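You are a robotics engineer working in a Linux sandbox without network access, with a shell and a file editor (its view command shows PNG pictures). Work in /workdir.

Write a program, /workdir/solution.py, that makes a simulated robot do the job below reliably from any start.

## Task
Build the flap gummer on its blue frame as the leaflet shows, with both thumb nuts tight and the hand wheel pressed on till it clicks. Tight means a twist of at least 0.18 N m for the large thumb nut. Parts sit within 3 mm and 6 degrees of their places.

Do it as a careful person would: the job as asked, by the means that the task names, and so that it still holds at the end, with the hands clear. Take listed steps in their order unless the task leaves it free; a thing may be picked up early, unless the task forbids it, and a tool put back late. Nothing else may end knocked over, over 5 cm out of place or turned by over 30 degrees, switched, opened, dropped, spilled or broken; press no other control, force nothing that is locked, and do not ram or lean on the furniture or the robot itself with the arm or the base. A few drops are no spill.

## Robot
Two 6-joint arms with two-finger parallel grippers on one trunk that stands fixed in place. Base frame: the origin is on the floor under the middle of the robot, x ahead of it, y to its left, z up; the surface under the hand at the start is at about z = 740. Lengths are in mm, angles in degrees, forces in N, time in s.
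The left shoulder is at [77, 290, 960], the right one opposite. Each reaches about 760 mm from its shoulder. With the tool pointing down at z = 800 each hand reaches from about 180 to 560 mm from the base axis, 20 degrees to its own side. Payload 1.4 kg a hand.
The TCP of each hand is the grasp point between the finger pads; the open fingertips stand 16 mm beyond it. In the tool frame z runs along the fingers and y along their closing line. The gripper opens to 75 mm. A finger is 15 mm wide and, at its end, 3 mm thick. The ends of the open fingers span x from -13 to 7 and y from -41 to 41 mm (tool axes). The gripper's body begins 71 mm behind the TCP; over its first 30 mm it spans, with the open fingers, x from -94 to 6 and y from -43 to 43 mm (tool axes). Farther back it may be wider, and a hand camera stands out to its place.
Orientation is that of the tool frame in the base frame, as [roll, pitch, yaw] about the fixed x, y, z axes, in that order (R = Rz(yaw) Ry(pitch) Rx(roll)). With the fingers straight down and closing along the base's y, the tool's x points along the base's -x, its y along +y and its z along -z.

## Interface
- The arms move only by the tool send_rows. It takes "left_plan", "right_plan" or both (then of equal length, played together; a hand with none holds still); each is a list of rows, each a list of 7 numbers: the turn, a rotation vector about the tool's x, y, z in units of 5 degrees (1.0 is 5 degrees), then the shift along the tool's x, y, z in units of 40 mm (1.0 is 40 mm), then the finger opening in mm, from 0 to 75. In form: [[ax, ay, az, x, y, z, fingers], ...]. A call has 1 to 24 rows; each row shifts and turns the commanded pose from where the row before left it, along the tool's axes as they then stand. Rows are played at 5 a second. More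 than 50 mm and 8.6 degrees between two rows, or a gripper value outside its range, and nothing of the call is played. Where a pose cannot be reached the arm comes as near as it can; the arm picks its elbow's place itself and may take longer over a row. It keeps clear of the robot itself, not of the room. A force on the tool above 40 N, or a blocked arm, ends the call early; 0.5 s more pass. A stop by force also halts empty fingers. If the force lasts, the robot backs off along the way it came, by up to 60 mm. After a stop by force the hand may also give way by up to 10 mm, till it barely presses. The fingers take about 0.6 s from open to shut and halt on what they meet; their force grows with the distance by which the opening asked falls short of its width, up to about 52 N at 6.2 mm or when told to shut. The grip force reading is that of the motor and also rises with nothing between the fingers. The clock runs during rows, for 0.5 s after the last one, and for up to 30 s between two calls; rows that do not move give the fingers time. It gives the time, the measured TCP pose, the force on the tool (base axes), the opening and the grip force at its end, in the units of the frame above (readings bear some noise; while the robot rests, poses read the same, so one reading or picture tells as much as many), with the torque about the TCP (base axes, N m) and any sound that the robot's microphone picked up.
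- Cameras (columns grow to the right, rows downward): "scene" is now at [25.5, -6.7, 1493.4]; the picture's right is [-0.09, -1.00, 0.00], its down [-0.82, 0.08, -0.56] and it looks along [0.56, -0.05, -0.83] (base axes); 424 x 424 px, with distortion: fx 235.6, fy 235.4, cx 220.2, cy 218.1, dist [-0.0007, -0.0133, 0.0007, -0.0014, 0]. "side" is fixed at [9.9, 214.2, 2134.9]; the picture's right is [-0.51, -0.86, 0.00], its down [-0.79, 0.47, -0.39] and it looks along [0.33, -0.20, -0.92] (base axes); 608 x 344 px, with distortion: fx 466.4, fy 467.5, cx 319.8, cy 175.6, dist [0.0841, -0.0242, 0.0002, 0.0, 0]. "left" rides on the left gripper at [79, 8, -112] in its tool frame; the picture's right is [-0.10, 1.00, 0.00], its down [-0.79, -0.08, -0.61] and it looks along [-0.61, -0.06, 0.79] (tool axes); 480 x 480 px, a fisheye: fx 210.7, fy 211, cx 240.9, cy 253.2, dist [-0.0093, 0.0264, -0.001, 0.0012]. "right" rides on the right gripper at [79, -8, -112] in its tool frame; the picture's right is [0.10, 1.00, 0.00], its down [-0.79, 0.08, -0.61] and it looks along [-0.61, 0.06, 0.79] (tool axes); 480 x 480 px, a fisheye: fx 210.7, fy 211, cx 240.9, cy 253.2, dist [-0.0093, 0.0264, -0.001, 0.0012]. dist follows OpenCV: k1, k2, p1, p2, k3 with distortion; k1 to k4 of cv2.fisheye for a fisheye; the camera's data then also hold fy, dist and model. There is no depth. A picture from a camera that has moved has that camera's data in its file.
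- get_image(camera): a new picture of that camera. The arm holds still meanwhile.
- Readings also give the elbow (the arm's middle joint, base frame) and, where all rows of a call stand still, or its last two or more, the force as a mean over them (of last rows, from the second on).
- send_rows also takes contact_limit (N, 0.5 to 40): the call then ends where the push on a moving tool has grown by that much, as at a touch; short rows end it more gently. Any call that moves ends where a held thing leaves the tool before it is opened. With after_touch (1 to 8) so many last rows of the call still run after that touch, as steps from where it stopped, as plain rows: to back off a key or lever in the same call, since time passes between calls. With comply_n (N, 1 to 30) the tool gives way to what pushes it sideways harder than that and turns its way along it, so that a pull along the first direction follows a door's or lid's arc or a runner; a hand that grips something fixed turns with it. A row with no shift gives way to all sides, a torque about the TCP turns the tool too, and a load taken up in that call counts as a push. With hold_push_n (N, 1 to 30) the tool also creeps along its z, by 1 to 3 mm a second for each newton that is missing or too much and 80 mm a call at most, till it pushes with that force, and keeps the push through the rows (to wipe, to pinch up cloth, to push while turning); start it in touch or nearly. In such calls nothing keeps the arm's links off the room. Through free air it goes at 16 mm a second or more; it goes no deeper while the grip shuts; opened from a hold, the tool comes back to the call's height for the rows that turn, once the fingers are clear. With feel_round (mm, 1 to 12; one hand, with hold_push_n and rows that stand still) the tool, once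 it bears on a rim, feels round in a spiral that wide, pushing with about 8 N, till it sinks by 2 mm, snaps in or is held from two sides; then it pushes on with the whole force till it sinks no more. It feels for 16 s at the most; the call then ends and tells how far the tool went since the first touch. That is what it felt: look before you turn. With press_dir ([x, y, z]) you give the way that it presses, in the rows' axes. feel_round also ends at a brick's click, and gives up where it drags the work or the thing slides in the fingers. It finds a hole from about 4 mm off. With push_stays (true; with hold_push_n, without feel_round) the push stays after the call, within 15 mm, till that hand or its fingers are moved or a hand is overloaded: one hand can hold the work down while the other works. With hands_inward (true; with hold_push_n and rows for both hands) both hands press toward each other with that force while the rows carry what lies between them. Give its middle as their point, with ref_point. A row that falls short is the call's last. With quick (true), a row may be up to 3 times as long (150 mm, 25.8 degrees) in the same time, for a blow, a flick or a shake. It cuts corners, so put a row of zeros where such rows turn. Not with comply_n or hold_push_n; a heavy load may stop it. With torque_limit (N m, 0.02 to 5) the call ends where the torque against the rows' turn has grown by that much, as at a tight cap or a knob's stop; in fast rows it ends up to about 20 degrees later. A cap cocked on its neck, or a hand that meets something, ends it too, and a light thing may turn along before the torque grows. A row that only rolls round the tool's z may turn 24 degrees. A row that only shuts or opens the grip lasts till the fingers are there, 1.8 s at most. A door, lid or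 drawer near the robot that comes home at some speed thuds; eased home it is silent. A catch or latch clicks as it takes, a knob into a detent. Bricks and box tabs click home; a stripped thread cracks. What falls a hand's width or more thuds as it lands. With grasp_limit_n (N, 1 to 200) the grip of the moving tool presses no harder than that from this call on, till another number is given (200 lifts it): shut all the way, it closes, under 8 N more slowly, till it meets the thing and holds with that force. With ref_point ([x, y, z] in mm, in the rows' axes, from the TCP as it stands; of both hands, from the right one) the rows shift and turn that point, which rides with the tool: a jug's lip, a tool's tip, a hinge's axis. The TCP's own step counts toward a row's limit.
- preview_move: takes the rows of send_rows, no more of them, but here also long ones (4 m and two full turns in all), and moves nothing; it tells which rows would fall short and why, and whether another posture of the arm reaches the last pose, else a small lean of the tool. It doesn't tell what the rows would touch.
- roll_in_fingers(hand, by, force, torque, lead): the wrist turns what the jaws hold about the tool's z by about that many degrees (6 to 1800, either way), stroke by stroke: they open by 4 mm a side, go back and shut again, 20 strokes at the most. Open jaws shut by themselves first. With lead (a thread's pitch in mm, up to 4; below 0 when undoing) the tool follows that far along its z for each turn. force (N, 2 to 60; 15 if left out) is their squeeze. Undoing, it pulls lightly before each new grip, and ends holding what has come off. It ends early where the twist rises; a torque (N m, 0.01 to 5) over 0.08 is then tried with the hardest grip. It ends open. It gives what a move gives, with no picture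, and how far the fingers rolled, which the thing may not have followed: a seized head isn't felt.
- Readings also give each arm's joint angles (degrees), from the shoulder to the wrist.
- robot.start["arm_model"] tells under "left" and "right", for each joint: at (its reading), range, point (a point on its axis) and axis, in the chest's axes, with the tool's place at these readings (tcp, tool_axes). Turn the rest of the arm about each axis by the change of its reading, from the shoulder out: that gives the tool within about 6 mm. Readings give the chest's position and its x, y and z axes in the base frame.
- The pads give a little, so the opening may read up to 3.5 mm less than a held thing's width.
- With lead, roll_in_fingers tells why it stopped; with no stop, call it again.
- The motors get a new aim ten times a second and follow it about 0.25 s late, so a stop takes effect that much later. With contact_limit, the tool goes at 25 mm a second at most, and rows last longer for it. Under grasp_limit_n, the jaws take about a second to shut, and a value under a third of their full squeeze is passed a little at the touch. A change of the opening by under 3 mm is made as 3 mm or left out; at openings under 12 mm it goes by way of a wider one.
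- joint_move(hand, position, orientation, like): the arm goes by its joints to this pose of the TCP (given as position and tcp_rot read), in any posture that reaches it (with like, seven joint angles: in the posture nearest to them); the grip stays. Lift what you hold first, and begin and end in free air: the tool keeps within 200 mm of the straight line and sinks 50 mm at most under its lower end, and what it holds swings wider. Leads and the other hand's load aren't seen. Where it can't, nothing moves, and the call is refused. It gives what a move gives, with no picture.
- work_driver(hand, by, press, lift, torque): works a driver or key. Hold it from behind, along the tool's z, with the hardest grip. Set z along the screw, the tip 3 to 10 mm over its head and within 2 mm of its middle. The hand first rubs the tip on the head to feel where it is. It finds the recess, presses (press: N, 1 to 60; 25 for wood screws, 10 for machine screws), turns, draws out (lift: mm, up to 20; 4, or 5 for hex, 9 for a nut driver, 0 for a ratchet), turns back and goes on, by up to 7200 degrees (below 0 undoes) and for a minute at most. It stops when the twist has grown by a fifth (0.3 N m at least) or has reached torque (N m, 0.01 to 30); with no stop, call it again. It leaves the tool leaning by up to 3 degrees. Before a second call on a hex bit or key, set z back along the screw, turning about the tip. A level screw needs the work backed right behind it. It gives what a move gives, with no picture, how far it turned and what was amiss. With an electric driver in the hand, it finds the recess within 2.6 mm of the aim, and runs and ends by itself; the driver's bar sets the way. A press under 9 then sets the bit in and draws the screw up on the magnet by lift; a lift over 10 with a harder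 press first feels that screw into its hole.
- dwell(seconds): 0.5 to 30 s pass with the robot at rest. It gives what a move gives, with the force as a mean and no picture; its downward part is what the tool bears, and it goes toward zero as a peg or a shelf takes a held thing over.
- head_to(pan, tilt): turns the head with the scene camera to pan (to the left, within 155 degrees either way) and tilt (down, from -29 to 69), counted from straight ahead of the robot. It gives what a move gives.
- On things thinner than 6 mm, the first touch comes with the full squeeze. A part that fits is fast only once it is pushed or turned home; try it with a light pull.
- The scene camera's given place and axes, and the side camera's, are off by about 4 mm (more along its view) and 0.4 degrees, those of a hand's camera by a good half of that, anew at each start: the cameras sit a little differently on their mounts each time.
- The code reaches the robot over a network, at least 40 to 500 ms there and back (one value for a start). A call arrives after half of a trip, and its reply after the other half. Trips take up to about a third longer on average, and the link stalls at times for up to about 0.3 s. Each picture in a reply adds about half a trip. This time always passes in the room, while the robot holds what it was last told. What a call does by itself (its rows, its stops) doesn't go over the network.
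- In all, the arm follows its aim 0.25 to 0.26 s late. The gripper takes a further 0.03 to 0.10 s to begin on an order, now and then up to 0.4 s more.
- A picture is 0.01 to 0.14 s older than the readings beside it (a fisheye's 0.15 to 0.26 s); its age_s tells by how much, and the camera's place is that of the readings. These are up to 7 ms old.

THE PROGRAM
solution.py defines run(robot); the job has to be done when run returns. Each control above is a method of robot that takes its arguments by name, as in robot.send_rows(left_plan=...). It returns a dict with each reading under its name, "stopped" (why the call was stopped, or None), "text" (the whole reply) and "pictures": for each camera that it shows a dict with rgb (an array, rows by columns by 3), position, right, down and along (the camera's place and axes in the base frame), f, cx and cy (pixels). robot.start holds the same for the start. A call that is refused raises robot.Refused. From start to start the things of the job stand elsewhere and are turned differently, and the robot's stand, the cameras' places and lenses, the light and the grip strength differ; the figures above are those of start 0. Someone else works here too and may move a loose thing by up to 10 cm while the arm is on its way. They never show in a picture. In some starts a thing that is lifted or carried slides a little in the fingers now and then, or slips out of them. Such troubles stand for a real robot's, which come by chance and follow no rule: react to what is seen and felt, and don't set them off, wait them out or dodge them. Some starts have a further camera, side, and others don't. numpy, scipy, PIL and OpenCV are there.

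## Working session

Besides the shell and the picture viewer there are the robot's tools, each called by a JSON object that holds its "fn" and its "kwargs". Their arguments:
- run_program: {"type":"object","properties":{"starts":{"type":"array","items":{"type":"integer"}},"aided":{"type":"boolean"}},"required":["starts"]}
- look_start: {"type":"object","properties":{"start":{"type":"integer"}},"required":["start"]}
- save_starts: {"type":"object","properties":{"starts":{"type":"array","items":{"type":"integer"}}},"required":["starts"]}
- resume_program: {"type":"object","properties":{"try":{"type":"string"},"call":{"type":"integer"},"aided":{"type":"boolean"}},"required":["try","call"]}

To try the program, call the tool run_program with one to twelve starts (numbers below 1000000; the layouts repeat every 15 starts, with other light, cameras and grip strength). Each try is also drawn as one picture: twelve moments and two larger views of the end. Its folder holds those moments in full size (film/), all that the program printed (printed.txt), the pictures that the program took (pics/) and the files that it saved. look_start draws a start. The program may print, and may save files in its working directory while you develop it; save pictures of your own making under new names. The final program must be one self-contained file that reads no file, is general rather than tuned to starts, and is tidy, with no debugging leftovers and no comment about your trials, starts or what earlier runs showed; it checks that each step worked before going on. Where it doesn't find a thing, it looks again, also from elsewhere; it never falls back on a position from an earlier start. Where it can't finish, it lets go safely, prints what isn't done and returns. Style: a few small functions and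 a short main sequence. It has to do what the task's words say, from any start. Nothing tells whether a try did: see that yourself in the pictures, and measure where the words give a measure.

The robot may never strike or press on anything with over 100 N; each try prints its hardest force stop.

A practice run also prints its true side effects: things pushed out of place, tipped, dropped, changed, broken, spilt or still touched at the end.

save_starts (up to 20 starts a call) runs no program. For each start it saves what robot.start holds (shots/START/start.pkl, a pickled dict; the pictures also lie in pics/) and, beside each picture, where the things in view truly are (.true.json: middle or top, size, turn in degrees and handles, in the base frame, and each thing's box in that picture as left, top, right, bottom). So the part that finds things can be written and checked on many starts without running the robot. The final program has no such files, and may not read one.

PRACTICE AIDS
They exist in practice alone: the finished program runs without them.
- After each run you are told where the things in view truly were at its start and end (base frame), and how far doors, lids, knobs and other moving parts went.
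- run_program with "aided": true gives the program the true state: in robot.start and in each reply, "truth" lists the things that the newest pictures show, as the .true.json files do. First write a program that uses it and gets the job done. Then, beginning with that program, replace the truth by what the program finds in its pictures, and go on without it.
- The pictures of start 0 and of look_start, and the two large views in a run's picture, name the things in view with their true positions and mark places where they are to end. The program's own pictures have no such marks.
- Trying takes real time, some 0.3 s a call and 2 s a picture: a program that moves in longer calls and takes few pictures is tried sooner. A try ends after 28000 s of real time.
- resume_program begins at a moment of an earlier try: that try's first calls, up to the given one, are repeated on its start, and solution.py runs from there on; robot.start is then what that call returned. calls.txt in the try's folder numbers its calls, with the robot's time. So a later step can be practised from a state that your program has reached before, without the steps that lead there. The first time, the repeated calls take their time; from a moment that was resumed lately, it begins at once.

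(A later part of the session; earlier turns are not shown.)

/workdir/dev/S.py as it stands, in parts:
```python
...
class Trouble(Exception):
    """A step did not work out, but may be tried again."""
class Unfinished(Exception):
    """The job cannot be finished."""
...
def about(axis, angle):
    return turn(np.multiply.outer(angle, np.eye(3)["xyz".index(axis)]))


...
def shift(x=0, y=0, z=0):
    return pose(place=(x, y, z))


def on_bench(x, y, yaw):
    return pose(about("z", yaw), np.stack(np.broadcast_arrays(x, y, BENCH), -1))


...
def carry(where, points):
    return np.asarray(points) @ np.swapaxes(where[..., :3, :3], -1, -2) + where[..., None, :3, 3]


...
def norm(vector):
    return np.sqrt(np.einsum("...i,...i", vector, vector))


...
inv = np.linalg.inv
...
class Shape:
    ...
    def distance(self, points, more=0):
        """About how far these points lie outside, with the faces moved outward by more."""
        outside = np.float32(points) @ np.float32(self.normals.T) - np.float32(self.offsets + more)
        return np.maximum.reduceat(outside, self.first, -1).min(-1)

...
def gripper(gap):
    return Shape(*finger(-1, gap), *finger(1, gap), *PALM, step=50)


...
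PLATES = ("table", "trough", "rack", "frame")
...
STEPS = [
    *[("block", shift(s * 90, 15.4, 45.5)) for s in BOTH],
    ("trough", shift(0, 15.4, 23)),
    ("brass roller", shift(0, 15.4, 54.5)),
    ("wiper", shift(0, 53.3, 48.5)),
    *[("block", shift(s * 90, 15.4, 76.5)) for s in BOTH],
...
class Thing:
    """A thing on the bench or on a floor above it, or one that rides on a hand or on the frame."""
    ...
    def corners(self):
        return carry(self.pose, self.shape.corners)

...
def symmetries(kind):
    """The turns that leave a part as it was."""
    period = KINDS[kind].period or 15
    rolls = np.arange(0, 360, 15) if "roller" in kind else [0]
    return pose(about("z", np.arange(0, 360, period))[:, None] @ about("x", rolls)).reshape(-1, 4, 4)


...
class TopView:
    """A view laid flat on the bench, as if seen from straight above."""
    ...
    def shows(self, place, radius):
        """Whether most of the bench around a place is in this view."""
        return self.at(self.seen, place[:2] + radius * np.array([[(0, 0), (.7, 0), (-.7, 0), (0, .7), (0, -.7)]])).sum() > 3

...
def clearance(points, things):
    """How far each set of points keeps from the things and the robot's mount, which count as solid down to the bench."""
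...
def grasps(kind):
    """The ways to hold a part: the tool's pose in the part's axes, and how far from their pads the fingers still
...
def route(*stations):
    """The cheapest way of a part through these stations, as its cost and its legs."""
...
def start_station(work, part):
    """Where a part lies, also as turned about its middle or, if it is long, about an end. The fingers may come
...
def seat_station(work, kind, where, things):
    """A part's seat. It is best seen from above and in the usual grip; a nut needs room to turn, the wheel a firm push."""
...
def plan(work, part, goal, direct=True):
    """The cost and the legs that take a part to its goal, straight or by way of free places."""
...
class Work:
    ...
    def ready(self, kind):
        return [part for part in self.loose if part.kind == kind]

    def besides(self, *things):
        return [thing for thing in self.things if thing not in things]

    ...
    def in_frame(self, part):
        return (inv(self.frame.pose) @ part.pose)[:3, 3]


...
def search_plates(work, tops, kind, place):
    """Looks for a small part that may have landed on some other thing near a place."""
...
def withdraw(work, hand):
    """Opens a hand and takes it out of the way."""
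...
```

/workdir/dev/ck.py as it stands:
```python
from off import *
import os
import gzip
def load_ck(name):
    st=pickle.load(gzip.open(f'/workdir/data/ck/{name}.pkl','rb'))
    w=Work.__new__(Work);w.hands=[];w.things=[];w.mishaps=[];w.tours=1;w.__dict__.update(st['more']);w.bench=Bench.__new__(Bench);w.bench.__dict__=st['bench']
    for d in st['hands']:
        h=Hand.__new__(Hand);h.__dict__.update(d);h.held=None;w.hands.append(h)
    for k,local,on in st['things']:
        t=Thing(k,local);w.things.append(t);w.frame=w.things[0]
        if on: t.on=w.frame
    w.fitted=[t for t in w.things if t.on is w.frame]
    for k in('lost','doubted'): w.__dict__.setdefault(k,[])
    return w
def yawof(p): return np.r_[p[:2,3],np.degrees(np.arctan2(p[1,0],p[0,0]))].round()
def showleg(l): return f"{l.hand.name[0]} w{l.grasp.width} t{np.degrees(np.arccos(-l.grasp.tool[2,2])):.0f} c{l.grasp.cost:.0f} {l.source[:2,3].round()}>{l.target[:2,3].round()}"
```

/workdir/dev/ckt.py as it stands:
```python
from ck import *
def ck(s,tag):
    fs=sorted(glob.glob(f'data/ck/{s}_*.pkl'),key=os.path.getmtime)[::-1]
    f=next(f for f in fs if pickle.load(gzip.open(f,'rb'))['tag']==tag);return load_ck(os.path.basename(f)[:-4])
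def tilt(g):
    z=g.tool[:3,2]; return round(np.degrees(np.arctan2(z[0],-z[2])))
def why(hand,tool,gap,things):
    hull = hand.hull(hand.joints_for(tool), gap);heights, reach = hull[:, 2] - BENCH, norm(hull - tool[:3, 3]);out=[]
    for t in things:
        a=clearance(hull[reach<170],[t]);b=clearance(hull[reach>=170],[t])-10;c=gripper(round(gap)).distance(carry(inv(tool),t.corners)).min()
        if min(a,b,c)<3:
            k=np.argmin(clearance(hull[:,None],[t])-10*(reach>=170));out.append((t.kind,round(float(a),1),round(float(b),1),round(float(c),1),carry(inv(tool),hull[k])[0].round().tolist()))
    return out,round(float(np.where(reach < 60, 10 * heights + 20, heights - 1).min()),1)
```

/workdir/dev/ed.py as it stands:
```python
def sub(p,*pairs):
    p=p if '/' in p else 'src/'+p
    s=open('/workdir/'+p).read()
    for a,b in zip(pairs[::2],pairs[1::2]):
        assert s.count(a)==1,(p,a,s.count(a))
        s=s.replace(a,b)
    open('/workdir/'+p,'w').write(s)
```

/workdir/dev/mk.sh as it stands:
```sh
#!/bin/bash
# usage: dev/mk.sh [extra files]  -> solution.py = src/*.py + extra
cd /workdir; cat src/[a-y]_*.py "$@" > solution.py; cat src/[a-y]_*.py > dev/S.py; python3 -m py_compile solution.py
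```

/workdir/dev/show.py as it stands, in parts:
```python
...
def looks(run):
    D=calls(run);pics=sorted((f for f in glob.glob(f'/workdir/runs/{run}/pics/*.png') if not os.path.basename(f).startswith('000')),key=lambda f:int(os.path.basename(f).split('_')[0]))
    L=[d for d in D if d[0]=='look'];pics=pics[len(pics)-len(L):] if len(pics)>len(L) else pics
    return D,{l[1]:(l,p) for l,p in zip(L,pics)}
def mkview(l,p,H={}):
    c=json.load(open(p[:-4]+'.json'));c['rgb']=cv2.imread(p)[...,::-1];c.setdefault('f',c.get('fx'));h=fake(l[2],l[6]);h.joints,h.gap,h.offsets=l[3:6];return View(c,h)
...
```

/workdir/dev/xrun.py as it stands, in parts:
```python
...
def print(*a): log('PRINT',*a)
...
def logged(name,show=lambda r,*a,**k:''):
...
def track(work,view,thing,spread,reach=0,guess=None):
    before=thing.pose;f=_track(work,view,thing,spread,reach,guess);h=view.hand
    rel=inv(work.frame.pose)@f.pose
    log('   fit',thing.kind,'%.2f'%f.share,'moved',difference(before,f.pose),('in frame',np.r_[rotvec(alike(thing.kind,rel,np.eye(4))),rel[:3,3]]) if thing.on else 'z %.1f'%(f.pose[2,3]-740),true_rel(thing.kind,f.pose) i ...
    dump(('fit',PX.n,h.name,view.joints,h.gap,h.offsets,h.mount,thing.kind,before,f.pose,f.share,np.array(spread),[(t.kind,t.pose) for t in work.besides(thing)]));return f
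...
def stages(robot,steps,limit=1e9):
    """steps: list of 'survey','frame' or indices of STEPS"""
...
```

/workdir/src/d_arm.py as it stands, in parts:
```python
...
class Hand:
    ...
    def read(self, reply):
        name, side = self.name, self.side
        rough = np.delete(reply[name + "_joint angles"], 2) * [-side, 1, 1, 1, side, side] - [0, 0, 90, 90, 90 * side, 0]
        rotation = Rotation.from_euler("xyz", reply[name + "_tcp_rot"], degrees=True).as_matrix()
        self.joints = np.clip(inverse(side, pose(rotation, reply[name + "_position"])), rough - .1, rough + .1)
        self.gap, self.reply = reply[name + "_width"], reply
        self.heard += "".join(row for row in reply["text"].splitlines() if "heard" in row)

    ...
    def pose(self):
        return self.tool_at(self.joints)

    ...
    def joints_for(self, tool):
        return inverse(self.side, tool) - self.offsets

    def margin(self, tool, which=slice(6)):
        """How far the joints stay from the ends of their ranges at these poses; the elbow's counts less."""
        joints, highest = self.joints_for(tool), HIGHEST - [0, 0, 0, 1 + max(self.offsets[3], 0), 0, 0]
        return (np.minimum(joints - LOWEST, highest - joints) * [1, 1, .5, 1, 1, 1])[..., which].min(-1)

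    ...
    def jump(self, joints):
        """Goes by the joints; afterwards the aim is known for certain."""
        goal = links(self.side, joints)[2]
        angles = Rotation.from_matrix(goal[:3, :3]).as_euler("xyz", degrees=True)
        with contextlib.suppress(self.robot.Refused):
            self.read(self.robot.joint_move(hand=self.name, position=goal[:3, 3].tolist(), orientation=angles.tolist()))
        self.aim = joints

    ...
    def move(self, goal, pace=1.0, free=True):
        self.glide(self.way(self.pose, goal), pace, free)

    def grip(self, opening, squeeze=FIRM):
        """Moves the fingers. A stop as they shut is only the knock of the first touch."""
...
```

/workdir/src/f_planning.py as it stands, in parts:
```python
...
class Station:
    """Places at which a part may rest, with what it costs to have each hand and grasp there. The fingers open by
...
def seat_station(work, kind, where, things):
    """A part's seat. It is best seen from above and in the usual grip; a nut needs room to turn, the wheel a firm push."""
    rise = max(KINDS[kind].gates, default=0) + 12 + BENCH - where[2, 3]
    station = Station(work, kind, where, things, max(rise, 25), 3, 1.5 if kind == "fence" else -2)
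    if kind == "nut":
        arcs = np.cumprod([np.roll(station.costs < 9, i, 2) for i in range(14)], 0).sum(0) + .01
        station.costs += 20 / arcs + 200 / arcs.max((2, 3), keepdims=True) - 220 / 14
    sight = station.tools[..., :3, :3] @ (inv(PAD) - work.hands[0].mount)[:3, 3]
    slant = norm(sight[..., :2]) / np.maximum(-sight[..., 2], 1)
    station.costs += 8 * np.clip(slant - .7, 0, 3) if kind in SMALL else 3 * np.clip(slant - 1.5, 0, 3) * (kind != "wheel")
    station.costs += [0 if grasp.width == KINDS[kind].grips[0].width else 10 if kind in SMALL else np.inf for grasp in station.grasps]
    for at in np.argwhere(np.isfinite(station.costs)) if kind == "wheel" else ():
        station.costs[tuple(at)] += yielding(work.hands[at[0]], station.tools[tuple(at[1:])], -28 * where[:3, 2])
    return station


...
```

```bash
cd /workdir; cat > /tmp/sp.py <<'E'
import time,re
from show import *
import S
np.set_printoptions(precision=1,suppress=True,linewidth=200)
class W: pass
def test(run,n,kinds,pairs=None):
    D,L=looks(run);wd=next(d for d in D if d[0]=='world' and d[1]>=n);ks=[k for k in sorted(L) if k<=n]
    things=[Thing(k,p) for k,p,on in wd[2]]
    vs=[mkview(*L[k]) for k in (ks[-2:] if not pairs else [k for k in ks if k>n-pairs])];tops=[TopView(v) for v in vs]
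    for kind in kinds:
        for th in things:
            if th.kind in PLATES and any(t.shows(th.place,40) for t in tops):
                got=[];old=S.identify
                def idf(*a,**k):
                    r=old(*a,**k);got.append(r[0]);return r
                S.identify=idf;w=W();w.things=list(things);t0=time.time();search_plates(w,tops,kind,th.place);S.identify=old
                print(run,n,kind,th.kind,len(got),'best %.2f'%max(got,default=0),[(t.place,round(t.floor,1)) for t in w.things[len(things):]],'%.0fs'%(time.time()-t0),flush=True)
a=sys.argv[1:]
test(a[0],int(a[1]),a[2].split(','),int(a[3]) if len(a)>3 else None)
E
./py /tmp/sp.py 027_start107 673 cap,nut,buffer,fence,block,wheel 2>&1 | tail -12 & ./py /tmp/sp.py 027_start107 1045 cap,nut,buffer,fence 120 2>&1 | tail -12; wait
```

```text
027_start107 673 cap table 5 best 0.63 [(array([ 557. , -546.5,  759.8]), np.float64(19.8))] 1s
027_start107 673 nut table 5 best 0.16 [] 1s
027_start107 673 buffer table 5 best 0.30 [] 1s
027_start107 673 fence table 5 best 0.00 [] 2s
027_start107 673 block table 5 best 0.16 [] 5s
027_start107 673 wheel table 5 best 0.16 [] 5s
027_start107 1045 nut frame 40 best 0.23 [] 5s
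027_start107 1045 nut rack 35 best 0.24 [] 9s
027_start107 1045 nut trough 40 best 0.23 [] 5s
027_start107 1045 nut table 5 best 0.20 [] 1s
027_start107 1045 buffer frame 40 best 0.37 [] 4s
027_start107 1045 buffer rack 35 best 0.27 [] 7s
027_start107 1045 buffer trough 40 best 0.37 [] 4s
027_start107 1045 buffer table 5 best 0.29 [] 1s
027_start107 1045 fence frame 40 best 0.23 [] 8s
027_start107 1045 fence rack 35 best 0.26 [] 14s
027_start107 1045 fence trough 40 best 0.23 [] 9s
027_start107 1045 fence table 5 best 0.17 [] 2s
```

```bash
cd /workdir; cat > dev/x12.py <<'E'
# forced drops: step -> fraction of the first carry, or the thing to drop it on
DROPS={110:{2:.35,10:'table',14:.3,16:.45},111:{1:'frame',8:.3,11:.4,15:.3},112:{7:.3,12:'table',14:.45,17:.3},113:{2:.25,9:.45,10:.3,17:'table'},
       114:{5:.4,9:'table',14:.25,15:.4},115:{8:'rack',11:.3,16:.25},116:{7:.4,8:.35,14:.4,17:.5},117:{0:'trough',10:.45,15:.25,16:.35},118:{9:.25,11:.25,14:.35},119:{6:'table',13:.3,17:.4}}.get(START,{})
STEP=None
_deliver=deliver
def deliver(work,kind,seat):
    global STEP
    STEP=next(i for i,s in enumerate(STEPS) if s[1] is seat);_deliver(work,kind,seat)
_cross=cross
def cross(work,hand,goal):
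    if not hand.held or STEP not in DROPS or hand.held.kind!=STEPS[STEP][0]: return _cross(work,hand,goal)
    how=DROPS.pop(STEP);part=hand.held;wide=float(min(75,hand.gap+14))
    if isinstance(how,str):
        t=next((t for t in work.things if t.kind==how),None)
        if t is None: return _cross(work,hand,goal)
        top=(t.pose@np.r_[{'table':(15,0),'frame':(10,-20)}.get(how,(0,0)),t.shape.solids[0].corners[:,2].max(),1])[:3]
        swing=np.degrees(np.arctan2(*(top-hand.shoulder)[1::-1])-np.arctan2(*(part.place-hand.shoulder)[1::-1]))
        tool=pose(about('z',swing),top+[0,0,55 if how=='frame' else 40])@shift(*-part.place)@hand.pose
        _cross(work,hand,shift(z=70)@tool);hand.move(tool,.4);hand.grip(wide)
    else:
        def cut(aims,again=True):
            rows=hand.rows(aims[:int(len(aims)*how)+3])
            for row in rows[-3:]: row[6]=wide
            for first in range(0,len(rows),24): hand.read(hand.robot.send_rows(grasp_limit_n=hand.squeeze,**{hand.name+'_plan':rows[first:first+24]}))
            hand.jump(hand.joints);raise Trouble('cut')
        hand.play=cut
        try: _cross(work,hand,goal)
        except Trouble: pass
        del hand.play
    hand.opening=wide;log('FORCED DROP',part.kind,how,'at',part.place,'in frame',work.in_frame(part));raise Trouble('forced drop')
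_survey=survey
def survey(work):
    global SURVEYS
    SURVEYS=SURVEYS+[STEP]
    if STEP is not None and SURVEYS.count(STEP)>1: raise Unfinished('no more surveys')
    _survey(work)
SURVEYS=[]
logged('search_plates',lambda r,w,*a:[(t.kind,t.place,t.floor) for t in w.things if t.floor])
def run(robot):
    global GO_ON,TRIES,HARD
    GO_ON,TRIES,HARD=True,9,3900
    work=stages(robot,['survey','frame',*range(18)])
    HARD=1e9
    for hand in sorted(work.hands,key=lambda hand:hand.pose[2,3]): withdraw(work,hand)
E
cat > /tmp/t6.py <<'E'
from ckt import *
w=ck(107,9);caps=w.ready('cap');t=next(t for t in w.things if t.kind=='table')
for yaw in (0,45,90,135):
    w.things=w.besides(*w.ready('cap'));p=Thing('cap',shift(z=19.8)@on_bench(557,-546.5,yaw),19.8);w.things.append(p)
    c,legs=plan(w,p,seat_station(w,'cap',w.frame.pose@STEPS[9][1],w.besides(p)));print(yaw,round(c,1),round(route(*[start_station(w,p)]*2)[0],1),[showleg(l) for l in legs])
for s,tag in((100,16),(106,17),(108,16),(108,17),(70,16),(65,16),(63,16),(104,17),(101,16),(101,17),(102,16),(105,16),(105,17),(107,16),(107,17),(109,16),(109,17)):
    w=ck(s,tag);st=seat_station(w,'fence',w.frame.pose@STEPS[tag][1],w.besides(*w.ready('fence')))
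    c,legs=min((plan(w,p,st) for p in w.ready('fence')),key=lambda x:x[0]);print(s,tag,round(c,1),len(legs),showleg(legs[-1]) if legs else None)
E
dev/mk.sh; ./py /tmp/t6.py 2>&1 | cut -c1-230
```

```text
0 20.0 12.5 ['r w57.8 t20 c0 [ 557. -546.]>[350. -79.]']
45 19.3 12.4 ['r w57.8 t40 c0 [ 557. -546.]>[350. -79.]']
90 16.3 12.5 ['r w57.8 t30 c0 [ 557. -546.]>[350. -79.]']
135 19.8 12.4 ['r w57.8 t20 c0 [ 557. -546.]>[350. -79.]']
100 16 inf 0 None
106 17 inf 0 None
108 16 inf 0 None
108 17 inf 0 None
70 16 inf 0 None
65 16 inf 0 None
63 16 inf 0 None
104 17 inf 0 None
101 16 inf 0 None
101 17 inf 0 None
102 16 inf 0 None
105 16 inf 0 None
105 17 inf 0 None
107 16 inf 0 None
107 17 inf 0 None
109 16 inf 0 None
109 17 inf 0 None
```

```bash
cd /workdir; cat > /tmp/e2.py <<'E'
from ed import sub
sub('f_planning.py',
'''    station = Station(work, kind, where, things, max(rise, 25), 3, 1.5 if kind == "fence" else -2)
''','''    things, least = ([thing for thing in things if thing.kind != "table"], 2.5) if kind == "fence" else (things, -2)
    station = Station(work, kind, where, things, max(rise, 25), 3, least)
''')
E
./py /tmp/e2.py; dev/mk.sh; ./py /tmp/t6.py 2>&1 | tail -n +5 | cut -c1-230
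```

```text
100 16 23.0 1 r w14 t10 c0 [ 543. -455.]>[460. -20.]
106 17 20.9 1 l w14 t0 c0 [439. 324.]>[466.  93.]
108 16 21.0 1 r w14 t0 c0 [ 389. -491.]>[453. -48.]
108 17 34.5 2 l w14 t10 c0 [404. 276.]>[483.  78.]
70 16 24.3 1 r w14 t10 c0 [ 543. -455.]>[442.  30.]
65 16 23.0 1 r w14 t10 c0 [ 560. -406.]>[ 515. -135.]
63 16 21.7 1 r w14 t10 c0 [ 390. -492.]>[461. -26.]
104 17 26.6 1 r w14 t20 c0 [ 514. -497.]>[ 362. -170.]
101 16 26.7 1 r w14 t20 c0 [ 478. -444.]>[381.  27.]
101 17 26.5 1 r w14 t20 c0 [ 478. -444.]>[407. -99.]
102 16 23.2 1 r w14 t10 c0 [ 524. -198.]>[494. -64.]
105 16 32.5 1 l w14 t20 c0 [399. -88.]>[445. 228.]
105 17 32.4 2 r w14 t10 c0 [ 436. -180.]>[394. 107.]
107 16 19.6 1 r w14 t0 c0 [ 441. -544.]>[ 415. -230.]
107 17 22.3 1 r w14 t10 c0 [ 563. -373.]>[403. -99.]
109 16 26.7 1 r w14 t20 c0 [ 342. -593.]>[355. -67.]
109 17 34.0 1 r w14 t20 c0 [ 548. -314.]>[ 362. -195.]
```

```bash
cd /workdir; cat > /tmp/t7.py <<'E'
from ckt import *
w=ck(100,16);seat=w.frame.pose@STEPS[16][1];things=[t for t in w.besides(*w.ready('fence')) if t.kind!='table'];h=w.hands[1]
for g in grasps('fence'):
    if g.cost==0 and abs(tilt(g))<=30 or g.width==14 and g.cost==0 and abs(tilt(g))<=30:
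        for sym in symmetries('fence'):
            T=seat@sym@g.tool
            if h.margin(T)>0:
                hull=h.hull(h.joints_for(T),g.width+6);reach=norm(hull-T[:3,3]);o={}
                for t in things:
                    v=min(clearance(hull[reach<170],[t]),clearance(hull[reach>=170],[t])-10,gripper(round(g.width+6)).distance(carry(inv(T),t.corners)).min())
                    if v<5:o[t.kind]=round(float(v),1)
                print(g.width,'z',((inv(w.frame.pose)@T)[:2,2]*57).round(),o)
E
./py /tmp/t7.py
```

```text
51.6 z [28. -0.] {'frame': -5.7, 'nut': 2.9, 'block': 3.8, 'cap': -9.1, 'red roller': 2.6}
51.6 z [19. -0.] {'frame': -6.0, 'nut': 2.9, 'block': 4.2, 'cap': -8.9, 'red roller': 2.6}
51.6 z [10. -0.] {'frame': -6.4, 'nut': 2.9, 'block': 4.7, 'cap': -10.8, 'red roller': 2.5}
51.6 z [-0.  0.] {'red roller': 2.5}
51.6 z [10.  0.] {'frame': 4.0, 'nut': 2.8, 'block': 0.9, 'cap': -0.4, 'red roller': 2.7}
51.6 z [19.  0.] {'frame': -1.4, 'nut': 2.6, 'block': -3.8, 'cap': -5.9, 'red roller': 2.9}
51.6 z [28. -0.] {'frame': -4.5, 'nut': 2.5, 'block': -4.1, 'cap': -10.8, 'red roller': 3.1}
14 z [ -0. -10.] {}
14 z [ -0. -19.] {'frame': 3.7, 'cap': 1.5}
14 z [ -0. -28.] {'frame': -2.1, 'cap': -3.3}
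14 z [ -0. -37.] {'frame': -7.5, 'nut': 2.9, 'block': 3.9, 'cap': -8.0}
14 z [ -0. -44.] {'frame': -8.5, 'buffer': 0.2, 'nut': -9.3, 'block': -3.0, 'cap': -8.3}
14 z [ -0. -40.] {'frame': -8.2, 'buffer': 4.7, 'nut': -4.4, 'block': 0.8, 'cap': -8.3}
14 z [ -0. -46.] {'frame': -8.3, 'buffer': -2.6, 'nut': -10.5, 'block': -3.6, 'cap': -8.6}
14 z [ -0. -47.] {'frame': -9.7, 'buffer': -5.4, 'nut': -11.0, 'block': -6.0, 'cap': -9.1, 'red roller': 3.4}
14 z [ -0. -49.] {'frame': -10.2, 'buffer': -8.2, 'nut': -10.3, 'block': -6.4, 'cap': -9.1, 'red roller': 0.9}
```

```bash
cd /workdir; sed -i 's/!= "table"\], 2.5) if kind/!= "table"], 1) if kind/' src/f_planning.py; dev/mk.sh; ./py /tmp/t6.py 2>&1 | tail -n +5 | cut -c1-40 | paste -sd';'; dev/mk.sh dev/xrun.py dev/x12.py; cp -r src src_028
```

```text
100 16 23.0 1 r w14 t10 c0 [ 543. -455.];106 17 11.4 1 l w51.6 t0 c0 [439. 324.]>;108 16 12.5 1 r w51.6 t0 c0 [ 389. -491.;108 17 24.6 2 l w51.6 t0 c0 [404. 276.]>;70 16 24.3 1 r w14 t10 c0 [ 543. -455.]>;65 16 21.0 2 r w51.6 t0 c0 [ 444. -368.];63 16 21.7 1 r w14 t10 c0 [ 390. -492.]>;104 17 13.0 1 r w51.6 t0 c0 [ 514. -497.;101 16 19.9 1 r w51.6 t10 c0 [ 367. -268;101 17 11.2 1 r w51.6 t0 c0 [ 478. -444.;102 16 16.1 1 r w51.6 t0 c0 [ 524. -198.;105 16 21.7 2 l w51.6 t0 c0 [440. 388.]>;105 17 32.4 2 r w14 t10 c0 [ 436. -180.];107 16 10.7 1 r w51.6 t0 c0 [ 441. -544.;107 17 14.0 1 r w51.6 t10 c0 [ 563. -373;109 16 16.5 1 r w51.6 t10 c0 [ 342. -593;109 17 11.9 1 r w51.6 t0 c0 [ 548. -314.
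```

{"fn": "run_program", "kwargs": {"starts": [110,111,112,113,114,115,116,117,118,119], "aided": true}}

```text
start 110: the program ran to its end; ended at 2962 s after 1611 calls; force stops 0; side effects: none; picture: runs/028_start110/film.png
truly, at the start (base frame, mm): gummer frame middle [567.0, -58.0, 809.0], turned -175.0 degrees; bearing block middle [404.0, -105.0, 756.0], turned 145.0 degrees; bearing block middle [400.0, 103.0, 756.0], turned -9.0 degrees; bearing block middle [586.0, -225.0, 756.0], turned -8.0 degrees; bearing block middle [762.0, -229.0, 756.0], turned -118.0 degrees; brass gumming roller middle [563.0, 285.0, 766.0], turned -179.0 degrees; red pressure roller middle [643.0, 295.0, 766.0], turned -179.0 degrees; paste trough middle [463.0, 296.0, 751.0], turned -95.0 degrees; wiper bar middle [342.0, 293.0, 751.0], turned -91.0 degrees; feed table middle [704.0, -363.0, 757.0], turned -61.0 degrees; guide fence middle [567.0, -397.0, 748.0], turned 137.0 degrees; cap plate middle [351.0, -456.0, 744.0], turned 20.0 degrees; rubber buffer middle [508.0, -215.0, 745.0], turned -95.0 degrees; guide fence middle [369.0, -220.0, 748.0], turned 149.0 degrees; cap plate middle [416.0, -372.0, 744.0], turned -155.0 degrees; rubber buffer middle [332.0, -43.0, 745.0], turned 41.0 degrees
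truly, at the end (base frame, mm): gummer frame middle [437.0, -3.0, 809.0], turned 96.0 degrees; bearing block middle [433.0, -94.0, 802.0], turned 96.0 degrees; bearing block middle [414.0, 85.0, 802.0], turned 96.0 degrees; bearing block middle [432.0, -94.0, 833.0], turned -84.0 degrees; bearing block middle [413.0, 86.0, 833.0], turned -84.0 degrees; brass gumming roller middle [422.0, 2.0, 796.0], turned 6.0 degrees; red pressure roller middle [422.0, -5.0, 827.0], turned -174.0 degrees; paste trough middle [423.0, -5.0, 775.0], turned 96.0 degrees; wiper bar middle [394.0, -7.0, 801.0], turned 96.0 degrees; feed table middle [475.0, 1.0, 809.0], turned -85.0 degrees; guide fence middle [468.0, 67.0, 820.0], turned 95.0 degrees; cap plate middle [433.0, -93.0, 854.0], turned -83.0 degrees; rubber buffer middle [413.0, -95.0, 864.0], turned 107.0 degrees; guide fence middle [481.0, -64.0, 820.0], turned 95.0 degrees; cap plate middle [414.0, 86.0, 854.0], turned -84.0 degrees; rubber buffer middle [394.0, 83.0, 864.0], turned 92.0 degrees

start 111: the program ran to its end; ended at 3009 s after 1346 calls; force stops 0; side effects: none; picture: runs/028_start111/film.png
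truly, at the start (base frame, mm): gummer frame middle [548.0, -88.0, 809.0], turned -89.0 degrees; bearing block middle [482.0, 85.0, 756.0], turned 178.0 degrees; bearing block middle [571.0, 97.0, 756.0], turned -142.0 degrees; bearing block middle [670.0, -3.0, 756.0], turned 170.0 degrees; bearing block middle [405.0, -39.0, 756.0], turned -12.0 degrees; brass gumming roller middle [555.0, 265.0, 766.0], turned 169.0 degrees; red pressure roller middle [635.0, 257.0, 766.0], turned 169.0 degrees; paste trough middle [438.0, 251.0, 751.0], turned -94.0 degrees; wiper bar middle [359.0, 183.0, 751.0], turned 85.0 degrees; feed table middle [523.0, -404.0, 757.0], turned -97.0 degrees; guide fence middle [331.0, -516.0, 748.0], turned -12.0 degrees; cap plate middle [511.0, -273.0, 744.0], turned -143.0 degrees; rubber buffer middle [421.0, 20.0, 745.0], turned 146.0 degrees; guide fence middle [356.0, -289.0, 748.0], turned 93.0 degrees; cap plate middle [461.0, -550.0, 744.0], turned 144.0 degrees; rubber buffer middle [647.0, -276.0, 745.0], turned -8.0 degrees
truly, at the end (base frame, mm): gummer frame middle [418.0, -31.0, 809.0], turned -94.0 degrees; bearing block middle [440.0, 58.0, 802.0], turned -94.0 degrees; bearing block middle [439.0, 58.0, 833.0], turned -94.0 degrees; bearing block middle [427.0, -122.0, 833.0], turned 86.0 degrees; bearing block middle [427.0, -122.0, 802.0], turned -94.0 degrees; brass gumming roller middle [433.0, -39.0, 796.0], turned -4.0 degrees; red pressure roller middle [434.0, -32.0, 827.0], turned 176.0 degrees; paste trough middle [432.0, -32.0, 775.0], turned -94.0 degrees; wiper bar middle [463.0, -37.0, 801.0], turned -94.0 degrees; feed table middle [381.0, -28.0, 809.0], turned 86.0 degrees; guide fence middle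 [376.0, -95.0, 820.0], turned 86.0 degrees; cap plate middle [427.0, -121.0, 854.0], turned -94.0 degrees; rubber buffer middle [460.0, 57.0, 864.0], turned 48.0 degrees; guide fence middle [385.0, 37.0, 820.0], turned 86.0 degrees; cap plate middle [440.0, 58.0, 854.0], turned -94.0 degrees; rubber buffer middle [447.0, -123.0, 864.0], turned -116.0 degrees

start 112: the program ran to its end; ended at 3483 s after 1629 calls; force stops 0; side effects: none; picture: runs/028_start112/film.png
truly, at the start (base frame, mm): gummer frame middle [603.0, -186.0, 809.0], turned -6.0 degrees; bearing block middle [671.0, -46.0, 756.0], turned 20.0 degrees; bearing block middle [538.0, -26.0, 756.0], turned 85.0 degrees; bearing block middle [351.0, -329.0, 756.0], turned 35.0 degrees; bearing block middle [451.0, -419.0, 756.0], turned 159.0 degrees; brass gumming roller middle [546.0, 162.0, 766.0], turned -178.0 degrees; red pressure roller middle [626.0, 172.0, 766.0], turned -178.0 degrees; paste trough middle [425.0, 172.0, 751.0], turned -88.0 degrees; wiper bar middle [349.0, 185.0, 751.0], turned -91.0 degrees; feed table middle [571.0, -366.0, 757.0], turned -79.0 degrees; guide fence middle [436.0, -320.0, 748.0], turned 84.0 degrees; cap plate middle [392.0, -549.0, 744.0], turned 58.0 degrees; rubber buffer middle [592.0, -499.0, 745.0], turned 46.0 degrees; guide fence middle [705.0, -333.0, 748.0], turned 93.0 degrees; cap plate middle [659.0, -505.0, 744.0], turned -102.0 degrees; rubber buffer middle [482.0, -470.0, 745.0], turned 43.0 degrees
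truly, at the end (base frame, mm): gummer frame middle [445.0, -6.0, 809.0], turned 108.0 degrees; bearing block middle [459.0, -97.0, 833.0], turned 108.0 degrees; bearing block middle [404.0, 75.0, 833.0], turned 108.0 degrees; bearing block middle [404.0, 75.0, 802.0], turned 108.0 degrees; bearing block middle [460.0, -97.0, 802.0], turned 108.0 degrees; brass gumming roller middle [430.0, -4.0, 796.0], turned 18.0 degrees; red pressure roller middle [624.0, 172.0, 766.0], turned -178.0 degrees; paste trough middle [430.0, -10.0, 775.0], turned -72.0 degrees; wiper bar middle [403.0, -21.0, 801.0], turned 108.0 degrees; feed table middle [482.0, 5.0, 809.0], turned 108.0 degrees; guide fence middle [502.0, -57.0, 820.0], turned 108.0 degrees; cap plate middle [459.0, -95.0, 854.0], turned -72.0 degrees; rubber buffer middle [386.0, 69.0, 864.0], turned -108.0 degrees; guide fence middle [460.0, 69.0, 820.0], turned 108.0 degrees; cap plate middle [404.0, 76.0, 854.0], turned -73.0 degrees; rubber buffer middle [441.0, -102.0, 864.0], turned -97.0 degrees
GAVE UP 7 no more surveys
GAVE UP 14 no more surveys

start 113: the program ran to its end; ended at 2555 s after 1158 calls; force stops 0; side effects: none; picture: runs/028_start113/film.png
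truly, at the start (base frame, mm): gummer frame middle [459.0, -15.0, 809.0], turned -86.0 degrees; bearing block middle [588.0, 20.0, 756.0], turned -122.0 degrees; bearing block middle [285.0, -4.0, 756.0], turned -121.0 degrees; bearing block middle [524.0, -268.0, 756.0], turned -84.0 degrees; bearing block middle [265.0, -275.0, 756.0], turned 117.0 degrees; brass gumming roller middle [459.0, 277.0, 766.0], turned -173.0 degrees; red pressure roller middle [537.0, 295.0, 766.0], turned -173.0 degrees; paste trough middle [358.0, 313.0, 751.0], turned -84.0 degrees; wiper bar middle [249.0, 309.0, 751.0], turned -114.0 degrees; feed table middle [428.0, -355.0, 757.0], turned -117.0 degrees; guide fence middle [307.0, -518.0, 748.0], turned 76.0 degrees; cap plate middle [598.0, -280.0, 744.0], turned 85.0 degrees; rubber buffer middle [301.0, -89.0, 745.0], turned -180.0 degrees; guide fence middle [317.0, -364.0, 748.0], turned -168.0 degrees; cap plate middle [260.0, -431.0, 744.0], turned -100.0 degrees; rubber buffer middle [315.0, -235.0, 745.0], turned 100.0 degrees
truly, at the end (base frame, mm): gummer frame middle [399.0, -7.0, 809.0], turned -82.0 degrees; bearing block middle [401.0, 85.0, 833.0], turned -82.0 degrees; bearing block middle [425.0, -94.0, 802.0], turned -83.0 degrees; bearing block middle [401.0, 85.0, 802.0], turned -82.0 degrees; bearing block middle [425.0, -94.0, 833.0], turned -83.0 degrees; brass gumming roller middle [414.0, -11.0, 796.0], turned 7.0 degrees; red pressure roller middle [413.0, -3.0, 827.0], turned -173.0 degrees; paste trough middle [412.0, -5.0, 775.0], turned 97.0 degrees; wiper bar middle [443.0, -1.0, 801.0], turned -82.0 degrees; feed table middle [361.0, -12.0, 809.0], turned -82.0 degrees; guide fence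 middle [352.0, 53.0, 820.0], turned 98.0 degrees; cap plate middle [401.0, 84.0, 854.0], turned 97.0 degrees; rubber buffer middle [422.0, 87.0, 864.0], turned 86.0 degrees; guide fence middle [370.0, -77.0, 820.0], turned -82.0 degrees; cap plate middle [425.0, -94.0, 854.0], turned 98.0 degrees; rubber buffer middle [445.0, -91.0, 864.0], turned -153.0 degrees

start 114: the program ran to its end; ended at 3073 s after 1572 calls; force stops 0; side effects: none; picture: runs/028_start114/film.png
truly, at the start (base frame, mm): gummer frame middle [423.0, 399.0, 809.0], turned -45.0 degrees; bearing block middle [255.0, 387.0, 756.0], turned -144.0 degrees; bearing block middle [550.0, 494.0, 756.0], turned -164.0 degrees; bearing block middle [280.0, 260.0, 756.0], turned 89.0 degrees; bearing block middle [491.0, 544.0, 756.0], turned -136.0 degrees; brass gumming roller middle [263.0, 629.0, 766.0], turned -112.0 degrees; red pressure roller middle [286.0, 706.0, 766.0], turned -112.0 degrees; paste trough middle [153.0, 540.0, 751.0], turned -56.0 degrees; wiper bar middle [37.0, 510.0, 751.0], turned 133.0 degrees; feed table middle [792.0, 302.0, 757.0], turned -48.0 degrees; guide fence middle [552.0, 338.0, 748.0], turned 129.0 degrees; cap plate middle [400.0, 245.0, 744.0], turned 179.0 degrees; rubber buffer middle [476.0, 56.0, 745.0], turned -151.0 degrees; guide fence middle [688.0, 77.0, 748.0], turned -90.0 degrees; cap plate middle [625.0, 171.0, 744.0], turned 63.0 degrees; rubber buffer middle [513.0, 263.0, 745.0], turned 66.0 degrees
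truly, at the end (base frame, mm): gummer frame middle [437.0, 399.0, 809.0], turned -89.0 degrees; bearing block middle [453.0, 309.0, 802.0], turned -89.0 degrees; bearing block middle [528.0, 391.0, 753.0], turned -172.0 degrees; bearing block middle [450.0, 490.0, 833.0], turned -89.0 degrees; bearing block middle [450.0, 490.0, 802.0], turned -89.0 degrees; brass gumming roller middle [452.0, 391.0, 796.0], turned 1.0 degrees; red pressure roller middle [453.0, 399.0, 827.0], turned 179.0 degrees; paste trough middle [450.0, 400.0, 775.0], turned -89.0 degrees; wiper bar middle [481.0, 399.0, 800.0], turned -89.0 degrees; feed table middle [399.0, 399.0, 809.0], turned 91.0 degrees; guide fence middle [399.0, 465.0, 820.0], turned 91.0 degrees; cap plate middle [449.0, 490.0, 854.0], turned -89.0 degrees; rubber buffer middle [473.0, 309.0, 864.0], turned -103.0 degrees; guide fence middle [401.0, 333.0, 820.0], turned 91.0 degrees; cap plate middle [452.0, 309.0, 854.0], turned 90.0 degrees; rubber buffer middle [469.0, 490.0, 864.0], turned -68.0 degrees
GAVE UP 6 no more surveys
GAVE UP 14 no more surveys

start 115: the program ran to its end; ended at 3299 s after 1498 calls; force stops 1, the hardest at 40 N; side effects: none; picture: runs/028_start115/film.png
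truly, at the start (base frame, mm): gummer frame middle [553.0, 26.0, 809.0], turned 83.0 degrees; bearing block middle [425.0, 322.0, 756.0], turned -52.0 degrees; bearing block middle [482.0, -128.0, 756.0], turned -116.0 degrees; bearing block middle [418.0, -64.0, 756.0], turned -37.0 degrees; bearing block middle [548.0, 181.0, 756.0], turned -109.0 degrees; brass gumming roller middle [546.0, 326.0, 766.0], turned 177.0 degrees; red pressure roller middle [626.0, 330.0, 766.0], turned 177.0 degrees; paste trough middle [375.0, 120.0, 751.0], turned -120.0 degrees; wiper bar middle [287.0, 128.0, 751.0], turned -90.0 degrees; feed table middle [528.0, -298.0, 757.0], turned -95.0 degrees; guide fence middle [529.0, -468.0, 748.0], turned 55.0 degrees; cap plate middle [660.0, -302.0, 744.0], turned 72.0 degrees; rubber buffer middle [465.0, -173.0, 745.0], turned -94.0 degrees; guide fence middle [642.0, -212.0, 748.0], turned 145.0 degrees; cap plate middle [292.0, -313.0, 744.0], turned -161.0 degrees; rubber buffer middle [343.0, -20.0, 745.0], turned -10.0 degrees
truly, at the end (base frame, mm): gummer frame middle [409.0, 31.0, 809.0], turned 89.0 degrees; bearing block middle [394.0, -60.0, 833.0], turned -91.0 degrees; bearing block middle [394.0, -60.0, 802.0], turned -91.0 degrees; bearing block middle [395.0, 120.0, 833.0], turned -91.0 degrees; bearing block middle [396.0, 120.0, 802.0], turned 90.0 degrees; brass gumming roller middle [395.0, 37.0, 796.0], turned 0.0 degrees; red pressure roller middle [394.0, 29.0, 827.0], turned -1.0 degrees; paste trough middle [394.0, 30.0, 775.0], turned -91.0 degrees; wiper bar middle [365.0, 33.0, 801.0], turned 90.0 degrees; feed table middle [447.0, 31.0, 809.0], turned -91.0 degrees; guide fence middle [448.0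, 96.0, 820.0], turned 89.0 degrees; cap plate middle [396.0, 121.0, 854.0], turned 89.0 degrees; rubber buffer middle [377.0, 121.0, 864.0], turned -175.0 degrees; guide fence middle [447.0, -36.0, 820.0], turned -92.0 degrees; cap plate middle [393.0, -60.0, 854.0], turned -91.0 degrees; rubber buffer middle [375.0, -60.0, 864.0], turned 83.0 degrees

start 116: the program ran to its end; ended at 3322 s after 1626 calls; force stops 0; side effects: none; picture: runs/028_start116/film.png
truly, at the start (base frame, mm): gummer frame middle [544.0, -111.0, 809.0], turned 2.0 degrees; bearing block middle [344.0, 16.0, 756.0], turned 55.0 degrees; bearing block middle [627.0, 42.0, 756.0], turned -122.0 degrees; bearing block middle [701.0, -197.0, 756.0], turned -164.0 degrees; bearing block middle [618.0, -272.0, 756.0], turned -80.0 degrees; brass gumming roller middle [532.0, 206.0, 766.0], turned 178.0 degrees; red pressure roller middle [612.0, 212.0, 766.0], turned 178.0 degrees; paste trough middle [441.0, 118.0, 751.0], turned -80.0 degrees; wiper bar middle [359.0, 187.0, 751.0], turned -90.0 degrees; feed table middle [585.0, -464.0, 757.0], turned -102.0 degrees; guide fence middle [379.0, -267.0, 748.0], turned 73.0 degrees; cap plate middle [696.0, -532.0, 744.0], turned 145.0 degrees; rubber buffer middle [385.0, -79.0, 745.0], turned -56.0 degrees; guide fence middle [492.0, -441.0, 748.0], turned -7.0 degrees; cap plate middle [424.0, -464.0, 744.0], turned 34.0 degrees; rubber buffer middle [500.0, -280.0, 745.0], turned 135.0 degrees
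truly, at the end (base frame, mm): gummer frame middle [427.0, -40.0, 809.0], turned -87.0 degrees; bearing block middle [407.0, -204.0, 750.0], turned -175.0 degrees; bearing block middle [437.0, 52.0, 833.0], turned -87.0 degrees; bearing block middle [447.0, -129.0, 802.0], turned -87.0 degrees; bearing block middle [436.0, 51.0, 802.0], turned -87.0 degrees; brass gumming roller middle [442.0, -45.0, 796.0], turned -177.0 degrees; red pressure roller middle [445.0, -38.0, 827.0], turned 5.0 degrees; paste trough middle [441.0, -39.0, 775.0], turned -86.0 degrees; wiper bar middle [471.0, -39.0, 800.0], turned -87.0 degrees; feed table middle [389.0, -41.0, 809.0], turned 93.0 degrees; guide fence middle [386.0, 24.0, 820.0], turned -87.0 degrees; cap plate middle [437.0, 51.0, 854.0], turned -86.0 degrees; rubber buffer middle [456.0, 53.0, 864.0], turned -91.0 degrees; guide fence middle [394.0, -107.0, 820.0], turned 93.0 degrees; cap plate middle [479.0, -370.0, 744.0], turned 63.0 degrees; rubber buffer middle [468.0, -127.0, 855.0], turned 163.0 degrees
GAVE UP 6 no more surveys
GAVE UP 9 no more surveys

start 117: the program ran to its end; ended at 3874 s after 1868 calls; force stops 0; side effects: none; picture: runs/028_start117/film.png
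truly, at the start (base frame, mm): gummer frame middle [592.0, -6.0, 809.0], turned 109.0 degrees; bearing block middle [382.0, 181.0, 756.0], turned -80.0 degrees; bearing block middle [492.0, 153.0, 756.0], turned 55.0 degrees; bearing block middle [421.0, 138.0, 756.0], turned -178.0 degrees; bearing block middle [434.0, -51.0, 756.0], turned 92.0 degrees; brass gumming roller middle [564.0, 305.0, 766.0], turned 172.0 degrees; red pressure roller middle [644.0, 301.0, 766.0], turned 172.0 degrees; paste trough middle [459.0, 335.0, 751.0], turned -90.0 degrees; wiper bar middle [381.0, 364.0, 751.0], turned -95.0 degrees; feed table middle [601.0, -289.0, 757.0], turned -82.0 degrees; guide fence middle [520.0, -195.0, 748.0], turned -166.0 degrees; cap plate middle [423.0, -316.0, 744.0], turned -22.0 degrees; rubber buffer middle [355.0, -79.0, 745.0], turned -163.0 degrees; guide fence middle [791.0, -199.0, 748.0], turned -110.0 degrees; cap plate middle [452.0, -418.0, 744.0], turned -137.0 degrees; rubber buffer middle [469.0, -165.0, 745.0], turned -105.0 degrees
truly, at the end (base frame, mm): gummer frame middle [443.0, -41.0, 809.0], turned 102.0 degrees; bearing block middle [442.0, -90.0, 778.0], turned 95.0 degrees; bearing block middle [410.0, 45.0, 802.0], turned 102.0 degrees; bearing block middle [447.0, -132.0, 833.0], turned 103.0 degrees; brass gumming roller middle [426.0, -36.0, 802.0], turned -144.0 degrees; red pressure roller middle [426.0, -44.0, 833.0], turned 7.0 degrees; paste trough middle [430.0, -44.0, 775.0], turned 102.0 degrees; wiper bar middle [400.0, -52.0, 801.0], turned 102.0 degrees; feed table middle [479.0, -32.0, 809.0], turned 102.0 degrees; guide fence middle [493.0, -98.0, 820.0], turned -78.0 degrees; cap plate middle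 [410.0, 45.0, 854.0], turned -79.0 degrees; rubber buffer middle [391.0, 40.0, 864.0], turned -176.0 degrees; guide fence middle [466.0, 32.0, 820.0], turned 102.0 degrees; cap plate middle [448.0, -131.0, 854.0], turned 102.0 degrees; rubber buffer middle [427.0, -135.0, 864.0], turned 18.0 degrees; large thumb nut middle [428.0, -136.0, 875.0], turned -145.0 degrees
GAVE UP 6 no more surveys

start 118: the program ran to its end; ended at 2740 s after 1365 calls; force stops 0; side effects: none; picture: runs/028_start118/film.png
truly, at the start (base frame, mm): gummer frame middle [547.0, -8.0, 809.0], turned 31.0 degrees; bearing block middle [343.0, -163.0, 756.0], turned 35.0 degrees; bearing block middle [386.0, 178.0, 756.0], turned -172.0 degrees; bearing block middle [384.0, -290.0, 756.0], turned -107.0 degrees; bearing block middle [359.0, 72.0, 756.0], turned -154.0 degrees; brass gumming roller middle [515.0, 295.0, 766.0], turned -171.0 degrees; red pressure roller middle [593.0, 316.0, 766.0], turned -171.0 degrees; paste trough middle [408.0, 287.0, 751.0], turned -98.0 degrees; wiper bar middle [322.0, 348.0, 751.0], turned 89.0 degrees; feed table middle [560.0, -403.0, 757.0], turned -67.0 degrees; guide fence middle [634.0, -255.0, 748.0], turned -138.0 degrees; cap plate middle [530.0, -261.0, 744.0], turned -172.0 degrees; rubber buffer middle [360.0, -91.0, 745.0], turned -113.0 degrees; guide fence middle [549.0, -185.0, 748.0], turned 76.0 degrees; cap plate middle [437.0, -440.0, 744.0], turned -4.0 degrees; rubber buffer middle [357.0, -434.0, 745.0], turned -88.0 degrees
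truly, at the end (base frame, mm): gummer frame middle [396.0, 37.0, 809.0], turned 81.0 degrees; bearing block middle [368.0, -50.0, 833.0], turned 81.0 degrees; bearing block middle [395.0, 129.0, 833.0], turned -99.0 degrees; bearing block middle [368.0, -50.0, 802.0], turned -99.0 degrees; bearing block middle [395.0, 128.0, 802.0], turned 81.0 degrees; brass gumming roller middle [382.0, 46.0, 796.0], turned -9.0 degrees; red pressure roller middle [381.0, 39.0, 827.0], turned -9.0 degrees; paste trough middle [381.0, 40.0, 775.0], turned -99.0 degrees; wiper bar middle [352.0, 45.0, 801.0], turned 81.0 degrees; feed table middle [434.0, 32.0, 809.0], turned 81.0 degrees; guide fence middle [442.0, 97.0, 820.0], turned -99.0 degrees; cap plate middle [395.0, 128.0, 854.0], turned -98.0 degrees; rubber buffer middle [376.0, 132.0, 864.0], turned 104.0 degrees; guide fence middle [423.0, -33.0, 820.0], turned 82.0 degrees; cap plate middle [369.0, -49.0, 854.0], turned 81.0 degrees; rubber buffer middle [349.0, -46.0, 864.0], turned -74.0 degrees

start 119: the program ran to its end; ended at 3915 s after 2049 calls; force stops 2, the hardest at 40 N; side effects: none; picture: runs/028_start119/film.png
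truly, at the start (base frame, mm): gummer frame middle [494.0, -136.0, 809.0], turned -82.0 degrees; bearing block middle [633.0, -40.0, 756.0], turned 70.0 degrees; bearing block middle [296.0, -274.0, 756.0], turned 29.0 degrees; bearing block middle [664.0, -247.0, 756.0], turned -98.0 degrees; bearing block middle [345.0, -196.0, 756.0], turned 25.0 degrees; brass gumming roller middle [499.0, 188.0, 766.0], turned 172.0 degrees; red pressure roller middle [579.0, 184.0, 766.0], turned 172.0 degrees; paste trough middle [402.0, 72.0, 751.0], turned -87.0 degrees; wiper bar middle [305.0, 149.0, 751.0], turned -97.0 degrees; feed table middle [514.0, -362.0, 757.0], turned -86.0 degrees; guide fence middle [304.0, -99.0, 748.0], turned 9.0 degrees; cap plate middle [412.0, -320.0, 744.0], turned -5.0 degrees; rubber buffer middle [512.0, -608.0, 745.0], turned -94.0 degrees; guide fence middle [537.0, -486.0, 748.0], turned 99.0 degrees; cap plate middle [624.0, -383.0, 744.0], turned -159.0 degrees; rubber buffer middle [640.0, -540.0, 745.0], turned -45.0 degrees
truly, at the end (base frame, mm): gummer frame middle [428.0, -77.0, 809.0], turned -79.0 degrees; bearing block middle [401.0, -98.0, 828.0], turned -132.0 degrees; bearing block middle [460.0, -162.0, 802.0], turned 101.0 degrees; bearing block middle [425.0, 14.0, 833.0], turned -79.0 degrees; bearing block middle [425.0, 14.0, 802.0], turned 101.0 degrees; brass gumming roller middle [444.0, -80.0, 796.0], turned -169.0 degrees; red pressure roller middle [444.0, -74.0, 827.0], turned -170.0 degrees; paste trough middle [442.0, -75.0, 775.0], turned 101.0 degrees; wiper bar middle [472.0, -69.0, 801.0], turned -79.0 degrees; feed table middle [392.0, -84.0, 809.0], turned 101.0 degrees; guide fence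 middle [392.0, -294.0, 747.0], turned -68.0 degrees; cap plate middle [425.0, 14.0, 854.0], turned -79.0 degrees; rubber buffer middle [445.0, 17.0, 864.0], turned -128.0 degrees; guide fence middle [379.0, -20.0, 820.0], turned 101.0 degrees; cap plate middle [461.0, -162.0, 854.0], turned -79.0 degrees; rubber buffer middle [480.0, -159.0, 864.0], turned 71.0 degrees
GAVE UP 6 the block could not be fitted
END SystemError('time limit')
```

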